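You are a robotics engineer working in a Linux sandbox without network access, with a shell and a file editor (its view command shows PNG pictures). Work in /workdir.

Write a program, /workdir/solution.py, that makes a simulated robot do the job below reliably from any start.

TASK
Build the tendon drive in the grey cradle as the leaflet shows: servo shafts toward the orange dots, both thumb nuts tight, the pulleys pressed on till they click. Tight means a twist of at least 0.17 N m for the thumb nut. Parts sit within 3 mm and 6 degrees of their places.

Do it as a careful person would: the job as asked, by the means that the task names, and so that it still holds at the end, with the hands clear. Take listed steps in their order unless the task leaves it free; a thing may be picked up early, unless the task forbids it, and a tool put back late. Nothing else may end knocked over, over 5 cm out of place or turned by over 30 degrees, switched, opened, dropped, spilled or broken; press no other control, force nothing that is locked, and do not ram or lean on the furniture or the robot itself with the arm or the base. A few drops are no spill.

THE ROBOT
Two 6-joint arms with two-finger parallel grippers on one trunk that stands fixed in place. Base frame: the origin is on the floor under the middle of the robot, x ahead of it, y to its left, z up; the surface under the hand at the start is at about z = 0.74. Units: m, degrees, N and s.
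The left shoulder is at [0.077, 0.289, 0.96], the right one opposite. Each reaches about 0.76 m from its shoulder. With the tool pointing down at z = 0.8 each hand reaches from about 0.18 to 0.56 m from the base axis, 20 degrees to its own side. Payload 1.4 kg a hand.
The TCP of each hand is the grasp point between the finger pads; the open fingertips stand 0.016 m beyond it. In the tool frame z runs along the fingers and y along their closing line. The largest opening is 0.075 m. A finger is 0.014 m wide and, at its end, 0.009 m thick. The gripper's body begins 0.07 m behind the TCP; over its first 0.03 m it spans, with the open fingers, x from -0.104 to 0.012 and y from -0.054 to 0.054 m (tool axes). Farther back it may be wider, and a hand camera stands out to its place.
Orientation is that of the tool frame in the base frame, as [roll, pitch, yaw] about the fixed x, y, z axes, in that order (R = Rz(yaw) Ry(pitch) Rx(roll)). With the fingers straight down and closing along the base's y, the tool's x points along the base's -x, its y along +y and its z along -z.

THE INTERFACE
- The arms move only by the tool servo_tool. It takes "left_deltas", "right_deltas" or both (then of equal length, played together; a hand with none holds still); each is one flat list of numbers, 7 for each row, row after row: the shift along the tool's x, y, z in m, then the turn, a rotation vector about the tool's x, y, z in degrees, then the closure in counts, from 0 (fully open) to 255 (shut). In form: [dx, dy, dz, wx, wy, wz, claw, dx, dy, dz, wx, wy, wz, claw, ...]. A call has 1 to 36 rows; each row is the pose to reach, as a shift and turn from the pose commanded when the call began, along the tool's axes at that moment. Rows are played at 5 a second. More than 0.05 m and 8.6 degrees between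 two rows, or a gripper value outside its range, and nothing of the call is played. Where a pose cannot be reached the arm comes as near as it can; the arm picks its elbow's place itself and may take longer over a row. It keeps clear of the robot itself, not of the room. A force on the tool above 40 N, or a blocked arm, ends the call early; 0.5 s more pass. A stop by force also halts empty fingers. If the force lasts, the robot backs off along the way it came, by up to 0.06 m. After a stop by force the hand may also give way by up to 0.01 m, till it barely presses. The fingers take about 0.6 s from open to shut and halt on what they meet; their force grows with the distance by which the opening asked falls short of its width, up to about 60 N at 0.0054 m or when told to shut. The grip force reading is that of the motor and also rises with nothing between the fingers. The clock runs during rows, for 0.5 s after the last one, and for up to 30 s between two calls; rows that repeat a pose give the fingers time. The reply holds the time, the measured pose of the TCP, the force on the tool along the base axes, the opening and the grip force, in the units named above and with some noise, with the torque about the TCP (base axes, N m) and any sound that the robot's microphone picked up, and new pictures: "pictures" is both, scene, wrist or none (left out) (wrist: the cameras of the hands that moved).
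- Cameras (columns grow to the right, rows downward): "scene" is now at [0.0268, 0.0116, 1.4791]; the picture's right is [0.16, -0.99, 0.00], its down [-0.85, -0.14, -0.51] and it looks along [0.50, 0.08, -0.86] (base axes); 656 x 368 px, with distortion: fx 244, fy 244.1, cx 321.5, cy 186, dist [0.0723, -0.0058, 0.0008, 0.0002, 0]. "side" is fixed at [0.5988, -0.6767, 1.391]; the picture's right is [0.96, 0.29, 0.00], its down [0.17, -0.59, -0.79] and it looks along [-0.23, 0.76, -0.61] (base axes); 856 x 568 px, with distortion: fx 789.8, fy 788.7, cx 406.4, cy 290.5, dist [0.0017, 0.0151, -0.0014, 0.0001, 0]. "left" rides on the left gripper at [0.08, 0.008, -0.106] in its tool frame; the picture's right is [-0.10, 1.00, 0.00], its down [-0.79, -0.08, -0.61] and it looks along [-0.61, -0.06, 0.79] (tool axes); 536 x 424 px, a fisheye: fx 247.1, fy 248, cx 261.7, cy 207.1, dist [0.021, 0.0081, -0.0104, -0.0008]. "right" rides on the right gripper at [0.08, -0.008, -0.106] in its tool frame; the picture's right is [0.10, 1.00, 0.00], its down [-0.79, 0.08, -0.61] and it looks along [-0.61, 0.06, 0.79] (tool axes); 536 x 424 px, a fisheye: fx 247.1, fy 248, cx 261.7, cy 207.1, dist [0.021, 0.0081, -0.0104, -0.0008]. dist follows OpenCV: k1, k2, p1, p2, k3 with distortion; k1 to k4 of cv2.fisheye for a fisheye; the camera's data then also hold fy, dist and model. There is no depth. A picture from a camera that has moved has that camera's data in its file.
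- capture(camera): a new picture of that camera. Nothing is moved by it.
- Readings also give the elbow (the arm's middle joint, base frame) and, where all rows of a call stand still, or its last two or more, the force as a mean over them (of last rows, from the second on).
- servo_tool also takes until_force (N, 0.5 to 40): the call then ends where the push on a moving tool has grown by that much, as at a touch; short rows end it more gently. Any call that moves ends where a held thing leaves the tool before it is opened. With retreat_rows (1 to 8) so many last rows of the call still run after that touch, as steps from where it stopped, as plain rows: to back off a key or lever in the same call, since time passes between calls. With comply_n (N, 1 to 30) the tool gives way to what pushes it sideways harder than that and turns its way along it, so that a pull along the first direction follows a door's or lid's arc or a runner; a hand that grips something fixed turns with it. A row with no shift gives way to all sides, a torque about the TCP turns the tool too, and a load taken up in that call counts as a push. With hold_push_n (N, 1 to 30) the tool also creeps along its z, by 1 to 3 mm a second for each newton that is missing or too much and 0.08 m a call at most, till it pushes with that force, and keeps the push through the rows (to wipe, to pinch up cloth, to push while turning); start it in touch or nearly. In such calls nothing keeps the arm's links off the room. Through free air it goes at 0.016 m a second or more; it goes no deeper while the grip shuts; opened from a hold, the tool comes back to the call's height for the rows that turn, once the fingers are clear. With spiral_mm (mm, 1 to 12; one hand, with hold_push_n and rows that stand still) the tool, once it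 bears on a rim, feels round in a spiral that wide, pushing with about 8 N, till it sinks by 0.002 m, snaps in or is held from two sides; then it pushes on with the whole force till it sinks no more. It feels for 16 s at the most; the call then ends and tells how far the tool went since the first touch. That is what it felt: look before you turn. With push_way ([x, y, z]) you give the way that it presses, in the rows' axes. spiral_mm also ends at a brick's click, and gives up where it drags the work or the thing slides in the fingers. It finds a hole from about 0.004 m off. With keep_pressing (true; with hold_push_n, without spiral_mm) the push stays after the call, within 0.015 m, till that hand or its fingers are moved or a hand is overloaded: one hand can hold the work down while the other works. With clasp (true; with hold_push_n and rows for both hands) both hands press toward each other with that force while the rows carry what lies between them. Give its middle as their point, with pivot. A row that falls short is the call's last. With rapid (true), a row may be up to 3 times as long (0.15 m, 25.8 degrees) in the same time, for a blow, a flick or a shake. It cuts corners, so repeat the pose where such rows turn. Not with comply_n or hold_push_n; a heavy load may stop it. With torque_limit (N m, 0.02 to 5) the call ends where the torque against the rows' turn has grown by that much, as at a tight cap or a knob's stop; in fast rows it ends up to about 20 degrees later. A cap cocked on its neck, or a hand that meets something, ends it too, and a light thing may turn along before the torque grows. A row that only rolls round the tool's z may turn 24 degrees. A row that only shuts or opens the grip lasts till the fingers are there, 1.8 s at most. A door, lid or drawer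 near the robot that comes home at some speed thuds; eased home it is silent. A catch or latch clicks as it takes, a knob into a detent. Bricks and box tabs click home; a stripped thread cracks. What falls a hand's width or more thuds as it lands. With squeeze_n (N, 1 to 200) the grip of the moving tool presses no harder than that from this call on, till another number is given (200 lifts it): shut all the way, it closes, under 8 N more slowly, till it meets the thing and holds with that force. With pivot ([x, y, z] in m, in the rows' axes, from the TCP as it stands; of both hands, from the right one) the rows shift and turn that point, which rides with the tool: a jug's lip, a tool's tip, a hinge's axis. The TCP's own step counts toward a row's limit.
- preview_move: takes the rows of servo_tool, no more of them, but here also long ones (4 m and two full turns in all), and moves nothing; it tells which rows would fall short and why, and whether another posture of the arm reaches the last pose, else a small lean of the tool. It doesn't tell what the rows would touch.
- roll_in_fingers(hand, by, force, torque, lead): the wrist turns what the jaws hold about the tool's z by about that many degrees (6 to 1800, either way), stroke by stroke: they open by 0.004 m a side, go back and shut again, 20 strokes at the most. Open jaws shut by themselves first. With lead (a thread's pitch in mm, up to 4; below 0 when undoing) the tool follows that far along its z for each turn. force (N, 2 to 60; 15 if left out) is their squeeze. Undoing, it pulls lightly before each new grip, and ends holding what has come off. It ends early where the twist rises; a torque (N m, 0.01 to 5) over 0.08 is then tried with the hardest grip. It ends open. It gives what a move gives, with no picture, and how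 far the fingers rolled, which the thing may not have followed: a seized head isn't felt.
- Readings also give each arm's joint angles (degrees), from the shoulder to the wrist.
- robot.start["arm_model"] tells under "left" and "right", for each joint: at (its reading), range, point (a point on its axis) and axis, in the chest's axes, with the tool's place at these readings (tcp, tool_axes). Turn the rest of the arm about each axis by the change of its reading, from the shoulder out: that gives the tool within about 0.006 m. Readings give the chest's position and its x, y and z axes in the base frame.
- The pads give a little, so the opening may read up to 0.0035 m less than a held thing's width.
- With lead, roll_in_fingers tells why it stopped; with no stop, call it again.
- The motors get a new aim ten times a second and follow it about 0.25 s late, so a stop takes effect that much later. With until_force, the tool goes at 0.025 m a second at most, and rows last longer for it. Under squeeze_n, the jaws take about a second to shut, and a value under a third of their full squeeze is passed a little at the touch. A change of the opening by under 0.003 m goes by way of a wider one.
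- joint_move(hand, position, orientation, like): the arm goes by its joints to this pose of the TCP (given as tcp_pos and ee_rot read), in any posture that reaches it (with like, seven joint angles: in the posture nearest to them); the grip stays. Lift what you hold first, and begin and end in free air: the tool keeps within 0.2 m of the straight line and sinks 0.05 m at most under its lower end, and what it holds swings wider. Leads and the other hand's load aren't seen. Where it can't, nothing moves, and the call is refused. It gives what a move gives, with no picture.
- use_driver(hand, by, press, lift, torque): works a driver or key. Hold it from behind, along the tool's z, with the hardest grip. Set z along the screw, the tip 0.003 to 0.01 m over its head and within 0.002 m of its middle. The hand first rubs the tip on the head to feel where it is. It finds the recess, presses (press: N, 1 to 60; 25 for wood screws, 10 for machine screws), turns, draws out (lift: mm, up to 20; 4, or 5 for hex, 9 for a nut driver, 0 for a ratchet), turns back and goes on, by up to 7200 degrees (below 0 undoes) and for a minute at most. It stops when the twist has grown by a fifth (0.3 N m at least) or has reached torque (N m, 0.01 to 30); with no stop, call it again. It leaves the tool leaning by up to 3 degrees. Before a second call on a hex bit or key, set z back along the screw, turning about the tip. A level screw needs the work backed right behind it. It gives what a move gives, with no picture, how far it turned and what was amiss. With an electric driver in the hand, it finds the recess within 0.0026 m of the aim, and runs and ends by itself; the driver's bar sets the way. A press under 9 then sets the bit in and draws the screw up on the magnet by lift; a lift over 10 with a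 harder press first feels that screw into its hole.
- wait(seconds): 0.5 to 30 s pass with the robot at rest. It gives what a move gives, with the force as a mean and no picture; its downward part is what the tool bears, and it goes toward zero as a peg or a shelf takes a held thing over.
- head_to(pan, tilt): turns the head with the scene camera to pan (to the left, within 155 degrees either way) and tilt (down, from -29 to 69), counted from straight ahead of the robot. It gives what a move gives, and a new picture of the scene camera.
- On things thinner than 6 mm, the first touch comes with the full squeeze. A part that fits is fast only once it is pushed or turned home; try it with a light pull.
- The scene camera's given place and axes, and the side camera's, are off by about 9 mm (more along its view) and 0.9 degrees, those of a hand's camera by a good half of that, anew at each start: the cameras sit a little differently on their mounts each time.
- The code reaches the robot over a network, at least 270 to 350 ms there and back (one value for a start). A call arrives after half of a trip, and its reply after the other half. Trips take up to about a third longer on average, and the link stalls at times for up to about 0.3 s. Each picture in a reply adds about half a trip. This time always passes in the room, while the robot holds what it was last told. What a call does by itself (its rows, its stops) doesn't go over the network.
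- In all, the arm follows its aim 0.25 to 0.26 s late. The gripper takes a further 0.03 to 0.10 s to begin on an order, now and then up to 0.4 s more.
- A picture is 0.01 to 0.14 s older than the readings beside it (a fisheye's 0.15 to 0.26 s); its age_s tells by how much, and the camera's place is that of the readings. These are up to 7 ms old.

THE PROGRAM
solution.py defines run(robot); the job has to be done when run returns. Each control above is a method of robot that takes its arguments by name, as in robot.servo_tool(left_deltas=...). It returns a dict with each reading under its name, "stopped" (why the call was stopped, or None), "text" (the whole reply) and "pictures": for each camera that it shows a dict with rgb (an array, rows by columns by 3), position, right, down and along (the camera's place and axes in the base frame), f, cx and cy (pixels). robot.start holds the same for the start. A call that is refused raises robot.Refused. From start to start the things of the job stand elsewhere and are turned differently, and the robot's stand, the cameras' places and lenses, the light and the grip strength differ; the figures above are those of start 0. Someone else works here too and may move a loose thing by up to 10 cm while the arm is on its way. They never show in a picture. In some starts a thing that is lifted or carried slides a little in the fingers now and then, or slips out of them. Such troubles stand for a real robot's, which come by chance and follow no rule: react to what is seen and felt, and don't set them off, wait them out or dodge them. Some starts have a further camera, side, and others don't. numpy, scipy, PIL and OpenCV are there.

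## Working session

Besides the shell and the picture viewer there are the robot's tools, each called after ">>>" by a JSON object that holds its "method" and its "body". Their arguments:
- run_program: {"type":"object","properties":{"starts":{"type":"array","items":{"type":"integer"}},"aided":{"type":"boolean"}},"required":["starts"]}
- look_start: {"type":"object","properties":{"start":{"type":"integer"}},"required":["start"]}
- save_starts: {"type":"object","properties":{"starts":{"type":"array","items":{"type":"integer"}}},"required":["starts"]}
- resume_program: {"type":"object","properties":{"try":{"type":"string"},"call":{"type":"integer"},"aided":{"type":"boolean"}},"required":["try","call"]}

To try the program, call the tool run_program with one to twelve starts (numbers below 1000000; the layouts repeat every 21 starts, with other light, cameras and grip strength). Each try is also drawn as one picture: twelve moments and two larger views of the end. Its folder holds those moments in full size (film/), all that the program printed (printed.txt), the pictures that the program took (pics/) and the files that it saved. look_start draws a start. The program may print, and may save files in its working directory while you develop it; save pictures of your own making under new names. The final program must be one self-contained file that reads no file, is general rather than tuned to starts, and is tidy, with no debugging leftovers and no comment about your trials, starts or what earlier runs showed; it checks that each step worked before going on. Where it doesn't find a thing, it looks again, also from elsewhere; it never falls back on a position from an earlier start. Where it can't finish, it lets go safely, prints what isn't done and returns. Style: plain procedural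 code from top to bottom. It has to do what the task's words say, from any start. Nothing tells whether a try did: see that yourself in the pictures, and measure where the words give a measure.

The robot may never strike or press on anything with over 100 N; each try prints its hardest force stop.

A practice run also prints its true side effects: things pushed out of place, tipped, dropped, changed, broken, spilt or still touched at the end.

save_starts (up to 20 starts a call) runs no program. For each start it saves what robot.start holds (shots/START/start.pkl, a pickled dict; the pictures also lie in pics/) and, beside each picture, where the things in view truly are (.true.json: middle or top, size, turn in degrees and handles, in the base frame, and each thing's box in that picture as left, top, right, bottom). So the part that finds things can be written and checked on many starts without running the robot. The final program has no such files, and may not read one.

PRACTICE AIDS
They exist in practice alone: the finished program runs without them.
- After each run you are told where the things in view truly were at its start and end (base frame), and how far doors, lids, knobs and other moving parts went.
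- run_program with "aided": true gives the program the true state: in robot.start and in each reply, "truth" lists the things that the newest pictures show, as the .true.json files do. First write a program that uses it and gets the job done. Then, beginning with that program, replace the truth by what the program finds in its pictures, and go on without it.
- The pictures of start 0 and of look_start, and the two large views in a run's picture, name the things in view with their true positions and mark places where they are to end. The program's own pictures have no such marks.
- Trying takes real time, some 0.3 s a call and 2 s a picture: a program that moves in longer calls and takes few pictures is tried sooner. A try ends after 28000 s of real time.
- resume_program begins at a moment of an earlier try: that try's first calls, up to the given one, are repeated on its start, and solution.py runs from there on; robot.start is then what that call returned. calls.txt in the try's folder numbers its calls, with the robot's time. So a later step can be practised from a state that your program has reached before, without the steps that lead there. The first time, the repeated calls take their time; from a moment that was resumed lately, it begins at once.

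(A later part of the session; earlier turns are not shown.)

```bash
cd /workdir && cat dev/src/6_survey.py dev/src/8_run.py
```

```text
# ---------------------------------------------------------------- getting one's bearings

OFFSET_SPREAD = np.array([1.0, 1.5, 1.5, 2.0, 1.5, 3.5])
GAZES = ((0, 56), (20, 50), (-20, 62), (0, 42))  # the head's pan and tilt
SURE = 0.55  # the share of its edges that a thing must show to be taken for real


def head_view(job, pan, tilt):
    """A picture from the head with both arms out of its way; once the cradle's place is known, the camera's is set by it."""
    make_way(job)
    view = view_of(job["robot"].head_to(pan=pan, tilt=tilt)["pictures"]["scene"])
    if job["built"]:
        cradle = job["built"][0]
        view["pose"] = cradle["pose"] @ inv(job["first guess"]) @ view["pose"]
        seen = locate(view, cradle, job["built"], 0.03, 3)
        view["pose"] = cradle["pose"] @ inv(seen["pose"]) @ view["pose"]
    return view


def ground_in(view, known):
    """The heights of what bounds the bare table: pale boards and walls are tall, other things low, the floor nothing."""
    paint = pixels_at(view["paint"], project(view, GRID))
    unknown = ~covered(view, known, GRID)
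    rough = cv2.morphologyEx(((paint != WOOD) & unknown).astype(np.uint8), cv2.MORPH_OPEN, np.ones((21, 21), np.uint8)) > 0
    floor = np.cumsum(~rough, 0) == 0
    pale = rough & (cv2.blur((rough & np.isin(paint, (WHITE, GREY))).astype(np.float32), (21, 21)) > 0.25)
    tall = np.minimum(3.5 * STEP * np.cumsum(pale, 0), 0.4) * pale
    return cv2.dilate(np.maximum(tall, np.where(floor, 1e-5, 0.04) * rough).astype(np.float32), np.ones((3, 5), np.uint8))


def solve_offsets(job, sights):
    """The joints' offsets and the cradle's place that agree best with how the hand cameras saw the cradle."""
    def cradle_at(guess):
        return frame([*guess[:2], TABLE], yawed(guess[2]))

    def misses(guess):
        rows = [guess[3:] / np.tile(OFFSET_SPREAD, 2), (guess[:3] - first) / [0.02, 0.02, 2]]
        for number, joints, seen in sights:
            arm = job["arms"][number]
            miss = inv(cradle_at(guess)) @ pose_at(arm["hand"], joints + guess[3:].reshape(2, 6)[number]) @ arm["mount"] @ seen
            rows += [miss[:3, 3] / 0.0008, np.degrees(rotvec(miss)) / 0.25]
        return np.concatenate(rows)

    first = np.array([*job["first guess"][:2, 3], yaw_of(job["first guess"])])
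    best = least_squares(misses, [*first, *np.zeros(12)], x_scale=[0.01, 0.01] + [1] * 13, loss="soft_l1", f_scale=2)
    job["built"][0]["pose"] = cradle_at(best.x)
    for arm, offsets in zip(job["arms"], best.x[3:].reshape(2, 6)):
        arm["offsets"] = offsets
    note("  solved", mm(best.x[:2]), np.round(best.x[2:], 1), "worst", np.round(np.abs(best.fun[15:]).max(), 1))  # dev


def calibrate(job):
    """Finds the cradle, and lets each hand look at it from three sides."""
    job["built"] = []
    for gaze in GAZES:
        found = find(head_view(job, *gaze), "cradle", [], 1)
        if found and found[0]["share"] > 0.45:
            break
    else:
        raise Setback("the cradle was not found")
    job["built"], job["first guess"], sights = found, found[0]["pose"], []
    for number, arm in enumerate(job["arms"]):
        given, views = arm["mount"], []
        for share in (0.5, 0.0, 1.0, 0.25, 0.75):
            poses = viewpoints(job, arm, job["built"][0]["pose"][:3, 3] + 0.02 * UP, 0.11)
            if not poses or sum(sight[0] == number for sight in sights) == 3:
                break
            travel(arm, poses[round(share * (len(poses) - 1))])
            views.append(look(arm))
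            arm["mount"] = find_mount(given, views)
            view = dict(views[-1], pose=tool_of(arm) @ arm["mount"])
            seen = locate(view, job["built"][0], [], 0.07, 12, (20, 20, 20, 5, 5, 8))
            seen = fit([view], seen, [], seen["pose"], (20, 20, 20, 5, 5, 8))
            note(arm["hand"], "cradle", round(seen["share"], 2), mm(seen["pose"][:3, 3] - job["built"][0]["pose"][:3, 3]))  # dev
            show("cradle", view, [seen])  # dev
            if seen["share"] > SURE:
                sights.append((number, joints_for(arm["hand"], read_pose(arm["reply"], arm["hand"])), inv(view["pose"]) @ seen["pose"]))
                solve_offsets(job, sights)
        park(arm)
    job["arms"] = [arm for number, arm in enumerate(job["arms"]) if sum(sight[0] == number for sight in sights) > 1]
    if not job["arms"]:
        raise Setback("the hand cameras did not find the cradle")


def missing(job, kind):
    """The places for this kind of part that are still empty, by their numbers."""
    taken = [thing["place"] for thing in job["built"] if thing["kind"] == kind]
    return {number: place for number, place in enumerate(PLACES[kind]) if number not in taken}


def loose_of(job, kind):
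    return [thing for thing in job["loose"] if thing["kind"] == kind]


def bare_table(job, kind):
    """Where a part may lie: on the table around the cradle and within reach, but not where a hand has looked for it in vain."""
    bare = (job["ground"] == 0) & (np.linalg.norm(GRID - job["built"][0]["pose"][:3, 3], axis=-1) < 0.48)
    bare &= np.any([np.linalg.norm(GRID - shoulder_of(hand), axis=-1) < 0.77 for hand in SIDE], axis=0)
    for point in job["in vain"][kind]:
        bare &= np.linalg.norm((GRID - point)[..., :2], axis=-1) > 0.015
    return bare


def survey(job, view):
    """Finds the loose parts in a picture from the head; what a hand has measured stays if the head agrees."""
    earlier, job["ground"] = job["loose"], 0 * job["ground"]
    loose = [thing for thing in loose_of(job, "rest") if thing.get("bare")]
    for kind in ("plate", "servo", "pulley", "nut"):
        for thing in find(view, kind, job["built"] + loose, len(missing(job, kind)), bare_table(job, kind)) if missing(job, kind) else ():
            same = [old for old in earlier if old["kind"] == kind and old.get("measured") and np.linalg.norm((middle_of(old) - middle_of(thing))[:2]) < 0.016]
            if same or thing["share"] > SURE:
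                loose.append((same + [thing])[0])
        if kind == "plate":
            if not any(thing["kind"] == "rest" for thing in loose):
                loose += [thing_at("rest", raised(thing["pose"], -REST_HEIGHT)) for thing in loose]
            job["ground"] = ground_in(view, job["built"] + loose)
    job["loose"] = loose
    note("survey", [(thing["kind"][:2], *mm(middle_of(thing)[:2], 0), round(thing.get("share", 0), 2)) for thing in loose])  # dev
    show("survey", view, job["built"] + loose)  # dev


def sweep(job, kind, point):
    """Looks for a part around a point with a hand's camera."""
    arm = min(job["arms"], key=lambda arm: np.linalg.norm(shoulder_of(arm["hand"]) - point))
    view = look_at(job, point, arm, frame(turn=tool_turn(0, 0)))
    others, near = job["built"] + job["loose"], np.linalg.norm(GRID - point, axis=-1) < 0.15
    for pose in likely_places(view, kind, others, 2, bare_table(job, kind) & near) if view else ():
        found = identify(view, thing_at(kind, pose), others, kind in job["drops"])
        note("  sweep", mm(point[:2], 0), round(found["share"], 2), mm(middle_of(found)[:2], 0), found["fall"])  # dev
        show("sweep", view, [found], others)  # dev
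        if found["share"] > SURE:
            job["loose"].append(dict(found, measured=True))
            return


def seek(job, kind):
    """The loose parts of a kind. While some are not accounted for, the head looks from other angles, and then
    the hands look where one was dropped, where the head saw something like one, and all round the cradle."""
    for gaze in GAZES:
        view = head_view(job, *gaze)
        survey(job, view)
        if len(loose_of(job, kind)) == len(missing(job, kind)):
            return loose_of(job, kind)
    points = [job["drops"][kind]] if kind in job["drops"] else []
    points += [pose[:3, 3] for pose in likely_places(view, kind, job["built"] + job["loose"], 2, bare_table(job, kind))]
    points += [carry(job["built"][0]["pose"], [x, y, 0]) for x in (0.08, -0.08, 0.22) for y in (0, 0.2, -0.2)]
    for point in points:
        if len(loose_of(job, kind)) < len(missing(job, kind)):
            sweep(job, kind, point)
    if not loose_of(job, kind):
        job["in vain"][kind] = []
        raise Setback(f"no {kind} was found")
    return loose_of(job, kind)


# ---------------------------------------------------------------- the job

def move_next(job, kind):
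    """Takes one part of a kind to its place, or a step toward it."""
    if job["begun"]:
        go_on_with(job, job["begun"])
        return
    things = seek(job, kind)
    move = plan_move(job, [thing for thing in things if any(thing["fall"])][:1] or things)
    for _ in range(2):
        tell(move)  # dev
        arm = move["arm"]
        move = plan_move(job, [inspect(job, move)])
        if move["arm"] is arm:
            break
    tell(move)  # dev
    if np.isinf(move["cost"]) and kind == "plate" and not job["drawn"]:
        draw_nearer(job, move["thing"])
        return
    if np.isinf(move["cost"]):
        raise Setback(f"the {kind} is out of the hands' reach")
    fetch(job, move)
    checkpoint(job, move, "held")  # dev
    if move["place"] is None:
        set_down(job, move["arm"], move["goal"])
    else:
        install(job, move)


def recover(job, arm):
    """Frees a hand after a setback. A part that it still holds goes back to where it came from."""
    load = arm["load"]
    if load and gap_of(arm) > 0.01:
        job["begun"] = None
        rise(arm, 0.03)
        set_down(job, arm, load["origin"])
    else:
        if load:
            job["drops"][load["kind"]], job["in vain"][load["kind"]] = np.array([*tool_of(arm)[:2, 3], TABLE]), []
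        arm["load"] = None
        let_go(arm, max(0.035, gap_of(arm) + 0.01) if gap_of(arm) < 0.06 else 0.075)
        show("setback", look(arm), [], [])  # dev


def attempt(job, step, *arguments):
    """Does a step; after a setback, frees the hands. Tells whether the step worked."""
    try:
        step(job, *arguments)
        return True
    except (Setback, job["robot"].Refused) as setback:
        print(setback)
        note("SETBACK", setback)  # dev
    for _, arm in itertools.product(range(3), job["arms"]):
        try:
            if not arm["parked"]:
                recover(job, arm)
                park(arm)
        except (Setback, job["robot"].Refused) as setback:
            print(setback)
            note("SETBACK", setback)  # dev
    return False


def run(robot):
    job = {"robot": robot, "arms": [new_arm(robot, hand) for hand in SIDE], "built": [], "loose": [],
           "ground": np.zeros(GRID.shape[:2], np.float32), "drops": {}, "drawn": False, "begun": None, "in vain": {kind: [] for kind in PLACES}}
    if attempt(job, calibrate) or attempt(job, calibrate):
        build(job)
    undone = [f"{len(missing(job, kind))} x {kind}" for kind in PLACES if missing(job, kind)]
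    print("Not done: " + ", ".join(undone) if undone else "The tendon drive is built.")


def build(job):
    """Fits the parts in the leaflet's order; it stops at a kind of part that fails time after time."""
    for kind in PLACES:
        worked = []
        while missing(job, kind) and len(worked) < 30 and worked[-7:] != [False] * 7:
            checkpoint(job, None, kind)  # dev
            worked.append(attempt(job, move_next, kind))
        if missing(job, kind):
            break
    attempt(job, make_way)
    checkpoint(job, None, "end")  # dev
```

```bash
cd /workdir && cat dev/src/7_handling.py
```

```text
# ---------------------------------------------------------------- taking and putting parts

CARRYING_GRIP = 32
IN_FINGERS = (0.7, 0.3, 2.0, 0.5, 1.5, 0.5)
AFTER_TOUCH = (2.0, 0.5, 0.2, 0.5, 1.5, 0.5)
SLID = (100, 0, 0, 0, 300, 0)  # how these spreads grow with a slide
SLIDE = {"servo": 0.017, "plate": 0.009, "nut": 0.009, "pulley": 0.009}  # how far a part can slide and still be held


def inspect(job, move):
    """Measures the part of a move and its neighbours with a hand's camera. Gives the part."""
    thing, kind = move["thing"], move["thing"]["kind"]
    job["loose"] = without(job["loose"], thing)
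    view = look_at(job, middle_of(thing), move["arm"], thing["pose"] @ move["approach"])
    found = identify(view, thing, job["built"] + job["loose"], kind in job["drops"]) if view else dict(thing, share=0.0)
    note("  inspect", round(found["share"], 2), mm(middle_of(found) - middle_of(thing)), round(apart(found["pose"], thing["pose"])[1]), found["fall"])  # dev
    view and show("inspect", view, [found], job["built"])  # dev
    if found["share"] < SURE:
        job["in vain"][kind].append(middle_of(thing))
        raise Setback(f"the {kind} is not where it was")
    for other in job["loose"]:
        if other["kind"] == "rest" and kind == "plate" and not other.get("bare"):
            other["pose"] = raised(found["pose"], -REST_HEIGHT)
        elif other["kind"] != "rest" and apart(other["pose"], found["pose"])[0] < 0.13:
            seen = locate(view, other, job["built"] + job["loose"] + [found], 0.012, 10, ON_TABLE_NEARBY)
            other.update(dict(seen, pose=raised(seen["pose"], (other["pose"] - seen["pose"])[2, 3])) if seen["share"] > 0.7 else {})
    job["loose"].append(dict(found, measured=True))
    return job["loose"][-1]


def measure_load(job, arm, view):
    """Fits the held part in a picture. Till it has touched the work, it may have slid in the fingers."""
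    tool, load = tool_of(arm), arm["load"]
    about = frame(carry(tool, PADS), yawed(yaw_of(tool[:, 1:]) - 90))
    slides = [0, *[ENTRY["pulley"]] * (load["kind"] == "pulley")] if load["touched"] else [0, -0.004, *np.arange(0.004, SLIDE[load["kind"]], 0.004)]
    spreads = np.add(AFTER_TOUCH if load["touched"] else IN_FINGERS, np.outer(np.abs(slides), SLID))
    spreads[:, 4] *= 0.25 if load["kind"] in ROUND else 1
    fits = [fit([view], thing_at(load["kind"], raised(tool @ load["taken"], -slide)), job["built"] + job["loose"], about, spread, (4, 3, 2, 2))
            for slide, spread in zip(slides, spreads)]
    seen = fits[np.argmax([each["share"] - 10 * abs(slide) for each, slide in zip(fits, slides)])]
    change = inv(about) @ seen["pose"] @ inv(tool @ load["taken"]) @ about  # dev
    note("    load", [round(each["share"], 2) for each in fits], mm(change[:3, 3]), np.round(np.degrees(rotvec(change)), 1), "gap", mm(gap_of(arm)), truth_miss(arm, seen))  # dev
    show("load", view, [seen], job["built"])  # dev
    if seen["share"] > 0.3:
        load["pose"] = inv(tool) @ seen["pose"]


def clearance_at(arm, pose):
    """How high over the table the gripper is at a pose."""
    return gripper_at(pose, gap_of(arm))[:, 2].min() - TABLE


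def touch_table(arm, pose):
    """Sets the open fingertips lightly on the table under a pose, and trims the arm's readings by that. Gives the change."""
    on_table = raised(pose, -clearance_at(arm, pose))
    steer(arm, on_table, 0.005)
    go(arm, bearing(arm, on_table, 3.5), 0.004)
    change = -clearance_at(arm, tool_of(arm))
    note("    table", mm(-change), arm["reply"][arm["hand"] + "_wrist_force"])  # dev
    if change < -0.006:
        raise Setback("the hand stopped short of the table")
    arm["trim"] = raised(arm["trim"], change)
    go(arm, raised(tool_of(arm), 0.005))
    return change


def grips(arm, move):
    """Whether the fingers stand as far apart as the part of a move is wide."""
    return -0.0045 < gap_of(arm) - move["width"] < 0.0015


def within_reach(arm, pose, leeway):
    """The pose, drawn toward the shoulder by up to a leeway if the elbow would be too straight."""
    way = (shoulder_of(arm["hand"]) - pose[:3, 3]) * [1, 1, 0]
    for step in np.arange(0, leeway, 0.0005):
        nearer = frame(step * way / np.linalg.norm(way)) @ pose
        if joints_for(arm["hand"], nearer)[2] > 25 and np.isfinite(strain_at(arm, nearer)):
            return nearer
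    raise Setback("the part is out of this grasp's reach")


def take(arm, move, pose):
    """Grips the part that lies at a pose and lifts it."""
    target = pose @ move["approach"]
    settle(arm, within_reach(arm, target, 0.005), 0.0012)
    grip(arm, CARRYING_GRIP)
    note("  gripped", mm(gap_of(arm)), mm(move["width"]), arm["reply"][arm["hand"] + "_grip_force"], mm((tool_of(arm) - target)[:3, 3]))  # dev
    if not grips(arm, move):
        raise Setback(f"the fingers missed the {move['thing']['kind']}")
    taken = frame((inv(tool_of(arm)) @ target)[:3, 3] * [1, 0, 1]) @ inv(move["grasp"])
    arm["load"] = dict(thing_at(move["thing"]["kind"], taken), taken=taken, touched=False, opening=move["gap"], origin=move["origin"])
    arm["clicked"] = False
    rise(arm, HOVER)


def fetch(job, move):
    """Comes down on the part of a move, sighting it from above and from between the fingers, and takes it up."""
    arm, thing, approach = move["arm"], move["thing"], move["approach"]
    job["loose"] = without(job["loose"], thing)
    others, height_spread = job["built"] + job["loose"], 2.5
    make_way(job, arm)
    arm["opening"] = move["gap"]
    travel(arm, raised(thing["pose"] @ approach, HOVER))
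    above = look(arm)
    thing = locate(above, thing, others, 0.008, 0)
    note("  sight", round(thing["share"], 2), mm((thing["pose"] - move["thing"]["pose"])[:3, 3]), truth_miss(arm, thing))  # dev
    show("above", above, [thing], others)  # dev
    if thing["share"] < 0.4:
        raise Setback(f"the {thing['kind']} is not where it was")
    arm["failed"].append(thing["pose"] @ approach)
    target = within_reach(arm, thing["pose"] @ approach, 0.015)
    settle(arm, raised(target, 0.02), 0.002)
    heights = gripper_at(target, move["gap"])[:, 2] - TABLE
    if heights.min() < 0.005 and GRIPPER[heights.argmin(), 2] > 0:
        above["pose"], height_spread = raised(above["pose"], touch_table(arm, target)), 0.3
        thing = locate(above, thing, others, 0.008, 0)
    else:
        steer(arm, raised(target, 0.003), 0.008)
    close, about, spread = look(arm), frame(middle_of(thing)), (3, 3, height_spread, 0.01, 0.01, 3)
    alone = fit([close], thing, others, about, spread, (8, 5, 3, 2, 2))  # dev
    if len(edges_of(close, thing, others)[0]) > 20 and fit([close], thing, others, about, spread, (8, 5, 3, 2, 2))["share"] < 0.12:
        show("close", close, [alone], others)  # dev
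        raise Setback(f"the {thing['kind']} is not where it was")
    before = thing  # dev
    thing = fit([above, close], thing, others, about, spread, (8, 5, 3, 2, 2))
    note("  sight", round(alone["share"], 2), round(thing["share"], 2), mm((alone["pose"] - before["pose"])[:3, 3]), mm((thing["pose"] - before["pose"])[:3, 3]), truth_miss(arm, thing))  # dev
    show("close", close, [thing], others)  # dev
    for rest in loose_of(job, "rest") if thing["kind"] == "plate" else ():
        rest["bare"] = True
    move["origin"] = thing["pose"] @ approach @ inv(move["grasp"])
    take(arm, move, thing["pose"])
    arm["failed"].pop()


def draw_nearer(job, plate):
    """Hooks the fingers behind one rail of the rest, and draws it a little toward the arm with the plate on it."""
    rest = frame([*plate["pose"][:2, 3], TABLE], yawed((yaw_of(plate["pose"]) + 90) % 180 - 90))
    hooks = rest @ [grasp_at(heading, tilt, (0.046, y), 0.006) for y in (-0.062, 0.062) for heading in range(-20, 21, 10) for tilt in (45, 50)]
    reliefs, way = reliefs_of(job["ground"], job["built"] + [thing for thing in job["loose"] if thing["kind"] in SMALL]), -rest[:3, 0]
    costs = np.array([costs_at(arm, hooks, 0.003, reliefs) + costs_at(arm, frame(0.056 * way) @ hooks, 0.003, reliefs) for arm in job["arms"]])
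    if np.isinf(costs.min()):
        raise Setback("the plate is out of the hands' reach")
    arm, hook = job["arms"][costs.min(1).argmin()], hooks[costs.min(0).argmin()]
    note("  hook", np.round(costs.min(1), 1), mm(hook[:3, 3]), np.round(joints_for(arm["hand"], hook)))  # dev
    make_way(job, arm)
    arm["opening"] = 0.003
    travel(arm, raised(hook, HOVER))
    seen = locate(look(arm), plate, job["built"] + job["loose"], 0.008, 0)
    note("  sight", round(seen["share"], 2), mm((seen["pose"] - plate["pose"])[:3, 3]), truth_miss(arm, seen))  # dev
    if seen["share"] < 0.4:
        raise Setback("the plate is not where it was")
    steer(arm, seen["pose"] @ inv(plate["pose"]) @ hook, 0.01)
    job["drawn"] = True
    for _ in range(4):
        if apart(tool_of(arm), aim_of(arm))[0] < 0.012:
            go(arm, frame(0.014 * way) @ aim_of(arm), 0.004)
            note("    drawn", mm((tool_of(arm) - aim_of(arm))[:3, 3]), arm["reply"][arm["hand"] + "_wrist_force"])  # dev
            show("drawn", look(arm), [], [])  # dev
            note([(t["name"], t["centre"], t["yaw"], t["tilt"]) for t in arm["reply"].get("truth", []) if "plate" in t["name"]])  # dev
    go(arm, frame(-0.004 * way) @ tool_of(arm))
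    rise(arm, HOVER)


def holding_at(arm, pose):
    """The tool's pose that has the held part at a pose."""
    return pose @ inv(arm["load"]["pose"])


def let_go(arm, opening):
    """Takes the strain off the arm, opens the fingers and lifts them clear."""
    if arm["load"]:
        go(arm, tool_of(arm))
    arm["load"] = None
    open_to(arm, opening)
    rise(arm, 0.04)


def set_down(job, arm, goal):
    """Lowers the held part over a pose till it or the fingers touch, and lets it go."""
    kind, opening = arm["load"]["kind"], arm["load"]["opening"]
    travel(arm, raised(holding_at(arm, goal), HOVER))
    measure_load(job, arm, look(arm))
    low = raised(holding_at(arm, goal), max(0, -clearance_at(arm, holding_at(arm, goal))))
    steer(arm, raised(low, 0.008))
    steer(arm, low, 0.005)
    go(arm, bearing(arm, low, 3.5), 0.004)
    note("  set down", mm((load_of(arm)["pose"] - goal)[:3, 3]))  # dev
    let_go(arm, opening)
    if goal[2, 2] > 0.9:
        job["loose"].append(dict(thing_at(kind, frame(goal[:3, 3], yawed(yaw_of(goal)))), measured=True))
    else:
        job["drops"][kind] = goal[:3, 3]
    show("down", look(arm), job["loose"][-1:], [])  # dev


# ---------------------------------------------------------------- fitting parts in the cradle

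ENTRY = {"servo": 0.018, "plate": 0.0165, "nut": 0.0117, "pulley": 0.006}  # how high over its place a part first meets the work
HOME = {"servo": 0.009, "plate": 0.0045, "nut": 0.009}  # under what height it is home; a pulley must click
PRESS = {"servo": 4, "plate": 5, "nut": 3, "pulley": 16}
PROBES = ((0, 0), (0, 0), (0, 0), (2, 0), (-2, 0), (0, 1.5), (0, -1.5), (4, 0), (-4, 0), (0, 0), (2, 0), (-2, 0))  # mm along and across the view
TIGHT = 0.29  # the twist to which the nuts are turned, over that of a free one, in N m


def look_at_work(job, arm):
    """A picture of the cradle, by which the arm's readings are trimmed."""
    view, cradle = look(arm), job["built"][0]
    others = job["built"] + job["loose"] + ([load_of(arm)] if arm["load"] else [])
    about = frame([*tool_of(arm)[:2, 3], TABLE + 0.03])
    seen = fit([view], cradle, others, about, (2, 2, 2, 0.5, 0.5, 0.5), (8, 5, 3, 2, 2))
    change = inv(about) @ cradle["pose"] @ inv(seen["pose"]) @ about  # dev
    note("    work", round(seen["share"], 2), mm(change[:3, 3]), np.round(np.degrees(rotvec(change)), 1))  # dev
    if seen["share"] > 0.4:
        arm["trim"] = cradle["pose"] @ inv(seen["pose"]) @ arm["trim"]
    return dict(view, pose=tool_of(arm) @ arm["mount"])


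def miss_of(arm, goal):
    """How far the held part lies from a goal."""
    return (load_of(arm)["pose"] - goal)[:3, 3]


def report(arm, goal, tag):  # dev
    note("   ", tag, mm((load_of(arm)["pose"] - goal)[:3, 3]), np.round(np.degrees(rotvec(inv(goal) @ load_of(arm)["pose"])), 1), "F", arm["reply"][arm["hand"] + "_wrist_force"], "click" * arm["clicked"])  # dev


def insert(job, arm, goal):
    """Lowers the held part into its place and presses it home. Where it lands on the work instead, that
    tells how low it sits in the fingers, and the camera tells how to aim better."""
    load, lead = arm["load"], np.zeros(3)
    kind, entry = load["kind"], ENTRY[load["kind"]]
    measure_load(job, arm, look_at_work(job, arm))
    steer(arm, holding_at(arm, raised(goal, entry + 0.008)))
    measure_load(job, arm, look_at_work(job, arm))
    for probe in PROBES:
        aim = frame(lead + yawed(yaw_of(tool_of(arm)[:, 1:]) - 90) @ [*probe, 0] / 1e3) @ goal
        settle(arm, holding_at(arm, raised(aim, entry + 0.004)))
        report(arm, goal, "lined")  # dev
        steer(arm, holding_at(arm, raised(aim, entry - 0.003)), 0.003)
        go(arm, bearing(arm, holding_at(arm, raised(aim, entry)), 3), 0.004)
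        report(arm, goal, "landed")  # dev
        if miss_of(arm, goal)[2] < entry - 0.003 or kind == "pulley":
            go(arm, bearing(arm, holding_at(arm, raised(aim, 0)), PRESS[kind]), 0.005)
            report(arm, goal, "pressed")  # dev
            if kind != "pulley" and miss_of(arm, goal)[2] < HOME[kind] and np.linalg.norm(miss_of(arm, aim)[:2]) < 0.005:
                return
            if not arm["clicked"]:
                go(arm, bearing(arm, holding_at(arm, raised(aim, entry)), 2), 0.008)
            if arm["clicked"] and kind == "pulley":
                return
        load["taken"] = load["pose"] = inv(tool_of(arm)) @ raised(load_of(arm)["pose"], entry - miss_of(arm, goal)[2])
        load["touched"] = True
        measure_load(job, arm, look_at_work(job, arm))
        report(arm, goal, "stuck")  # dev
        if kind == "pulley" and (arm["clicked"] or miss_of(arm, goal)[2] < entry / 2 and np.linalg.norm(miss_of(arm, goal)[:2]) < 0.004):
            return
        lead = np.clip(-0.5 * miss_of(arm, aim), -0.0012, 0.0012) * [1, 1, 0]
        go(arm, raised(tool_of(arm), 0.009), 0.008)
    raise Setback(f"the {kind} does not go in")


def turn_gently(arm, begin, axis, degrees, limit):
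    """Turns the held nut clockwise in small steps, till the twist stays over a limit or the grip slips. Gives the twists."""
    twists, gap = [], gap_of(arm)
    for angle in range(5, degrees + 1, 5):
        if play(arm, [spun(begin, axis, -angle)] * 3) or gap_of(arm) < gap - 0.0012:
            break
        twists.append(arm["reply"][arm["hand"] + "_torque"][2])
        if len(twists) > 2 and np.median(twists[-3:]) > limit:
            break
    note("    twists", twists, mm(gap), mm(gap_of(arm)), mm(carry(tool_of(arm), PADS) - axis), true_yaw(arm, axis) if limit < 9 else "")  # dev
    return twists


def start_nut(arm, goal):
    """Starts the held nut on its thread, and notes the twist of a nut that runs free."""
    twists = turn_gently(arm, bearing(arm, holding_at(arm, raised(goal, 0.0057)), 2), goal[:3, 3], 35, np.inf)
    arm["free twist"], arm["load"] = np.median(twists or arm["free twist"]), None


def screw_down(arm, move):
    """Runs the nut down its stud stroke by stroke with a light grip, and tightens it with a hard one."""
    axis, stroke, low = move["goal"][:3, 3], min(round(STROKE_COST / move["ease"]), 210), move["goal"] @ move["grasp"]
    high, angles = raised(low, 0.003), np.linspace(0, -stroke, int(stroke / 22) + 2)
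    seated, twists, free = False, [], arm["free twist"]
    for _ in range(4000 // stroke + 10):
        open_to(arm, move["width"] + 0.01)
        turned = (yaw_of(high[:, 1:]) - yaw_of(tool_of(arm)[:, 1:]) + 20) % 360 - 21
        play(arm, [spun(high, axis, angle) for angle in angles[angles > -turned][::-1]], rapid=True)
        settle(arm, low) if seated else steer(arm, high)
        grip(arm, 200 if seated else 25)
        if not grips(arm, move):
            raise Setback("the fingers missed the nut on its stud")
        if seated:
            twists += turn_gently(arm, aim_of(arm), axis, min(stroke, 60), free + TIGHT)
            if np.median(twists[-3:]) > free + TIGHT or len(twists) > 40 and np.median(twists[-9:]) > free + 0.8 * TIGHT:
                return
            seated = np.mean(twists[-6:]) > free + 0.08
        else:
            seated, twists = play(arm, [spun(high, axis, angle) for angle in angles[1:]], rapid=True, torque_limit=0.15), [0.0] * 2
            note("    stroke", stroke, round(turned), seated, arm["reply"][arm["hand"] + "_torque"][2], mm(gap_of(arm)), mm(carry(tool_of(arm), PADS) - axis))  # dev
    raise Setback("the nut does not come tight")


def seen_in_cradle(job, move):
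    """Looks from above for the part of a move at its place, or else over it. Gives it as seen, and whether it sits."""
    arm, kind, goal = move["arm"], move["thing"]["kind"], move["goal"]
    view, others = look_at_work(job, arm), job["built"] + job["loose"]
    fits = [fit([view], thing_at(kind, raised(goal, share * ENTRY[kind])), others, goal, (3, 3, 3, 2, 2, 3), (6, 4, 3, 2)) for share in (0, 0.5, 1)]
    sits = fits[0]["share"] > 0.35 and apart(fits[0]["pose"], goal)[0] < 0.003
    note("  check", [round(seen["share"], 2) for seen in fits], mm((fits[0]["pose"] - goal)[:3, 3]), np.round(np.degrees(rotvec(inv(goal) @ fits[0]["pose"])), 1), truth_miss(arm, thing_at(kind, goal)))  # dev
    show("check", view, fits[:1], job["built"])  # dev
    return fits[0] if sits else max(fits, key=lambda seen: seen["share"]), sits and (kind != "pulley" or arm["clicked"])


def install(job, move):
    """Fits the part of a move in its place, lets it go and looks whether it sits."""
    arm, kind, goal = move["arm"], move["thing"]["kind"], move["goal"]
    if arm["load"]:
        arm["trim"] = np.eye(4)
        travel(arm, raised(holding_at(arm, goal), ENTRY[kind] + 0.025))
    job["begun"] = move
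    if arm["load"]:
        insert(job, arm, goal)
    if kind == "nut":
        if arm["load"]:
            start_nut(arm, goal)
        screw_down(arm, move)
    let_go(arm, move["width"] + LOOSE)
    if not seen_in_cradle(job, move)[1]:
        raise Setback(f"the {kind} does not sit in its place")
    job["built"].append(dict(thing_at(kind, goal), place=move["place"]))
    job["begun"] = None


def go_on_with(job, move):
    """Looks again at a place where a fitting went wrong. A part that lies there is taken up and fitted anew,
    unless it is a nut on its stud or a pulley that has clicked home."""
    arm, kind, goal = move["arm"], move["thing"]["kind"], move["goal"]
    make_way(job, arm)
    arm["opening"], arm["trim"], job["begun"] = move["width"] + LOOSE, np.eye(4), None
    travel(arm, raised(goal @ move["grasp"], 0.04))
    seen, sits = seen_in_cradle(job, move)
    if seen["share"] < 0.3:
        raise Setback(f"the {kind} is no longer at its place")
    pose = frame(seen["pose"][:3, 3], goal[:3, :3])
    steer(arm, raised(pose @ move["grasp"], 0.003), 0.015)
    if not (kind == "pulley" and sits or kind == "nut" and np.linalg.norm((pose - goal)[:2, 3]) < 0.003):
        take(arm, dict(move, approach=move["grasp"]), pose)
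    install(job, move)
```

>>> {"method": "run_program", "body": {"starts": [5,13,19,10], "aided": true}}

```text
start 5: the program ran to its end; ended at 1331 s after 451 calls; force stops 0; side effects: none; picture: runs/029_start5/film.png
truly, at the start (base frame, m): servo middle [0.457, 0.302, 0.765], turned 28.0 degrees; servo middle [0.536, 0.24, 0.765], turned 73.0 degrees; servo middle [0.496, 0.152, 0.765], turned 101.0 degrees; clamp plate middle [0.576, -0.049, 0.756], turned -57.0 degrees; thumb nut middle [0.362, -0.018, 0.746], turned 147.0 degrees; thumb nut middle [0.382, -0.171, 0.746], turned -100.0 degrees; tendon pulley middle [0.336, 0.093, 0.747], turned 36.0 degrees; tendon pulley middle [0.514, -0.185, 0.747], turned 33.0 degrees; tendon pulley middle [0.605, -0.221, 0.747], turned 69.0 degrees; plate rest middle [0.576, -0.049, 0.747], turned -57.0 degrees
truly, at the end (base frame, m): servo middle [0.457, 0.302, 0.765], turned 28.0 degrees; servo middle [0.536, 0.24, 0.765], turned 73.0 degrees; servo middle [0.496, 0.152, 0.765], turned 101.0 degrees; clamp plate middle [0.576, -0.049, 0.756], turned -57.0 degrees; thumb nut middle [0.664, 0.032, 0.753], turned -61.0 degrees; thumb nut middle [0.464, -0.3, 0.746], turned -36.0 degrees; tendon pulley middle [0.561, -0.169, 0.747], turned -6.0 degrees; tendon pulley middle [0.333, -0.26, 0.754], turned 178.0 degrees; tendon pulley middle [0.682, 0.046, 0.747], turned 98.0 degrees; plate rest middle [0.576, -0.049, 0.747], turned -57.0 degrees; folded orange t-shirt middle [0.466, -0.537, 0.792], turned -90.0 degrees; folded orange t-shirt middle [0.466, -0.537, 0.75], turned -91.0 degrees; folded orange t-shirt middle [0.466, -0.542, 0.771], turned -89.0 degrees; leaflet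 middle [0.815, -0.049, 0.873], turned -106.0 degrees
the pulley is not where it was
the pulley is not where it was
cannot tip
the nut is not where it was
calls 451 sim 1330.5 real 1316 cpu 428

start 13: the program ran to its end; ended at 1621 s after 526 calls; force stops 0; side effects: none; picture: runs/029_start13/film.png
truly, at the start (base frame, m): servo middle [0.572, 0.128, 0.765], turned 153.0 degrees; servo middle [0.492, 0.204, 0.765], turned -37.0 degrees; servo middle [0.29, 0.012, 0.765], turned 103.0 degrees; clamp plate middle [0.501, 0.052, 0.756], turned -88.0 degrees; thumb nut middle [0.286, -0.176, 0.746], turned -29.0 degrees; thumb nut middle [0.335, -0.148, 0.746], turned -166.0 degrees; tendon pulley middle [0.415, -0.208, 0.747], turned -69.0 degrees; tendon pulley middle [0.325, 0.179, 0.747], turned 150.0 degrees; tendon pulley middle [0.369, -0.099, 0.747], turned -3.0 degrees; plate rest middle [0.501, 0.052, 0.747], turned -88.0 degrees; folded orange t-shirt middle [0.416, -0.487, 0.792], turned -90.0 degrees; folded orange t-shirt middle [0.416, -0.492, 0.771], turned -89.0 degrees; folded orange t-shirt middle [0.416, -0.487, 0.75], turned -91.0 degrees
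truly, at the end (base frame, m): servo middle [0.572, 0.128, 0.765], turned 153.0 degrees; servo middle [0.492, 0.204, 0.765], turned -37.0 degrees; servo middle [0.29, 0.012, 0.765], turned 103.0 degrees; clamp plate middle [0.501, 0.055, 0.756], turned -87.0 degrees; thumb nut middle [0.45, -0.213, 0.753], turned 59.0 degrees; thumb nut middle [0.514, -0.055, 0.746], turned 98.0 degrees; tendon pulley middle [0.303, 0.298, 0.754], turned 1.0 degrees; tendon pulley middle [0.257, -0.083, 0.754], turned 176.0 degrees; tendon pulley middle [0.369, -0.099, 0.747], turned -3.0 degrees; plate rest middle [0.501, 0.052, 0.747], turned -88.0 degrees; folded orange t-shirt middle [0.416, -0.487, 0.792], turned -90.0 degrees; folded orange t-shirt middle [0.416, -0.487, 0.75], turned -91.0 degrees; folded orange t-shirt middle [0.416, -0.492, 0.771], turned -89.0 degrees; leaflet middle [0.784, 0.026, 0.873], turned -94.0 degrees
the pulley is not where it was
the nut is not where it was
calls 526 sim 1620.3 real 1725 cpu 660

start 19: the program ran to its end; ended at 1491 s after 509 calls; force stops 0; side effects: none; picture: runs/029_start19/film.png
truly, at the start (base frame, m): servo middle [0.507, 0.191, 0.765], turned 44.0 degrees; servo middle [0.338, 0.238, 0.765], turned -28.0 degrees; servo middle [0.484, 0.259, 0.765], turned -110.0 degrees; clamp plate middle [0.502, -0.072, 0.756], turned -88.0 degrees; thumb nut middle [0.336, -0.09, 0.746], turned 32.0 degrees; thumb nut middle [0.49, 0.111, 0.746], turned -60.0 degrees; tendon pulley middle [0.308, 0.169, 0.747], turned 9.0 degrees; tendon pulley middle [0.403, -0.146, 0.747], turned -13.0 degrees; tendon pulley middle [0.276, 0.043, 0.747], turned 111.0 degrees; plate rest middle [0.502, -0.072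, 0.747], turned -88.0 degrees
truly, at the end (base frame, m): servo middle [0.507, 0.191, 0.765], turned 44.0 degrees; servo middle [0.338, 0.238, 0.765], turned -28.0 degrees; servo middle [0.484, 0.259, 0.765], turned -110.0 degrees; clamp plate middle [0.502, -0.072, 0.756], turned -88.0 degrees; thumb nut middle [0.491, -0.202, 0.753], turned -58.0 degrees; thumb nut middle [0.334, -0.086, 0.753], turned 30.0 degrees; tendon pulley middle [0.308, 0.169, 0.747], turned 9.0 degrees; tendon pulley middle [0.5, -0.223, 0.754], turned 30.0 degrees; tendon pulley middle [0.512, -0.185, 0.754], turned 105.0 degrees; plate rest middle [0.502, -0.072, 0.747], turned -88.0 degrees; folded orange t-shirt middle [0.416, -0.487, 0.792], turned -90.0 degrees; folded orange t-shirt middle [0.416, -0.487, 0.75], turned -91.0 degrees; folded orange t-shirt middle [0.416, -0.492, 0.771], turned -89.0 degrees
the pulley is not where it was
calls 509 sim 1490.7 real 1536 cpu 519

start 10: the program ran to its end; ended at 1392 s after 493 calls; force stops 0; side effects: wh nut0 on the floor; wh nut1 on the floor; picture: runs/029_start10/film.png
truly, at the start (base frame, m): servo middle [0.46, 0.329, 0.765], turned -139.0 degrees; servo middle [0.357, 0.152, 0.765], turned -27.0 degrees; servo middle [0.309, 0.193, 0.765], turned 177.0 degrees; clamp plate middle [0.548, 0.145, 0.756], turned -105.0 degrees; thumb nut middle [0.502, -0.007, 0.746], turned 112.0 degrees; thumb nut middle [0.385, -0.078, 0.746], turned -138.0 degrees; tendon pulley middle [0.406, -0.135, 0.747], turned 80.0 degrees; tendon pulley middle [0.374, 0.245, 0.747], turned -167.0 degrees; tendon pulley middle [0.342, 0.032, 0.747], turned 4.0 degrees; plate rest middle [0.548, 0.145, 0.747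], turned -105.0 degrees; folded orange t-shirt middle [0.466, -0.387, 0.792], turned -90.0 degrees; folded orange t-shirt middle [0.466, -0.392, 0.771], turned -89.0 degrees
truly, at the end (base frame, m): servo middle [0.46, 0.329, 0.765], turned -139.0 degrees; servo middle [0.357, 0.152, 0.765], turned -27.0 degrees; servo middle [0.309, 0.193, 0.765], turned 177.0 degrees; clamp plate middle [0.548, 0.145, 0.756], turned -105.0 degrees; thumb nut middle [0.29, 0.575, 0.006], turned -121.0 degrees; thumb nut middle [0.41, -0.255, 0.006], turned -164.0 degrees; tendon pulley middle [0.406, -0.135, 0.747], turned 80.0 degrees; tendon pulley middle [0.543, -0.013, 0.754], turned 100.0 degrees; tendon pulley middle [0.524, -0.106, 0.747], turned 43.0 degrees; plate rest middle [0.548, 0.145, 0.747], turned -105.0 degrees; folded orange t-shirt middle [0.466, -0.387, 0.792], turned -90.0 degrees; folded orange t-shirt middle [0.466, -0.387, 0.75], turned -91.0 degrees; folded orange t-shirt middle [0.466, -0.392, 0.771], turned -89.0 degrees
cannot tip
the nut is not where it was
calls 493 sim 1391.8 real 1340 cpu 429
```

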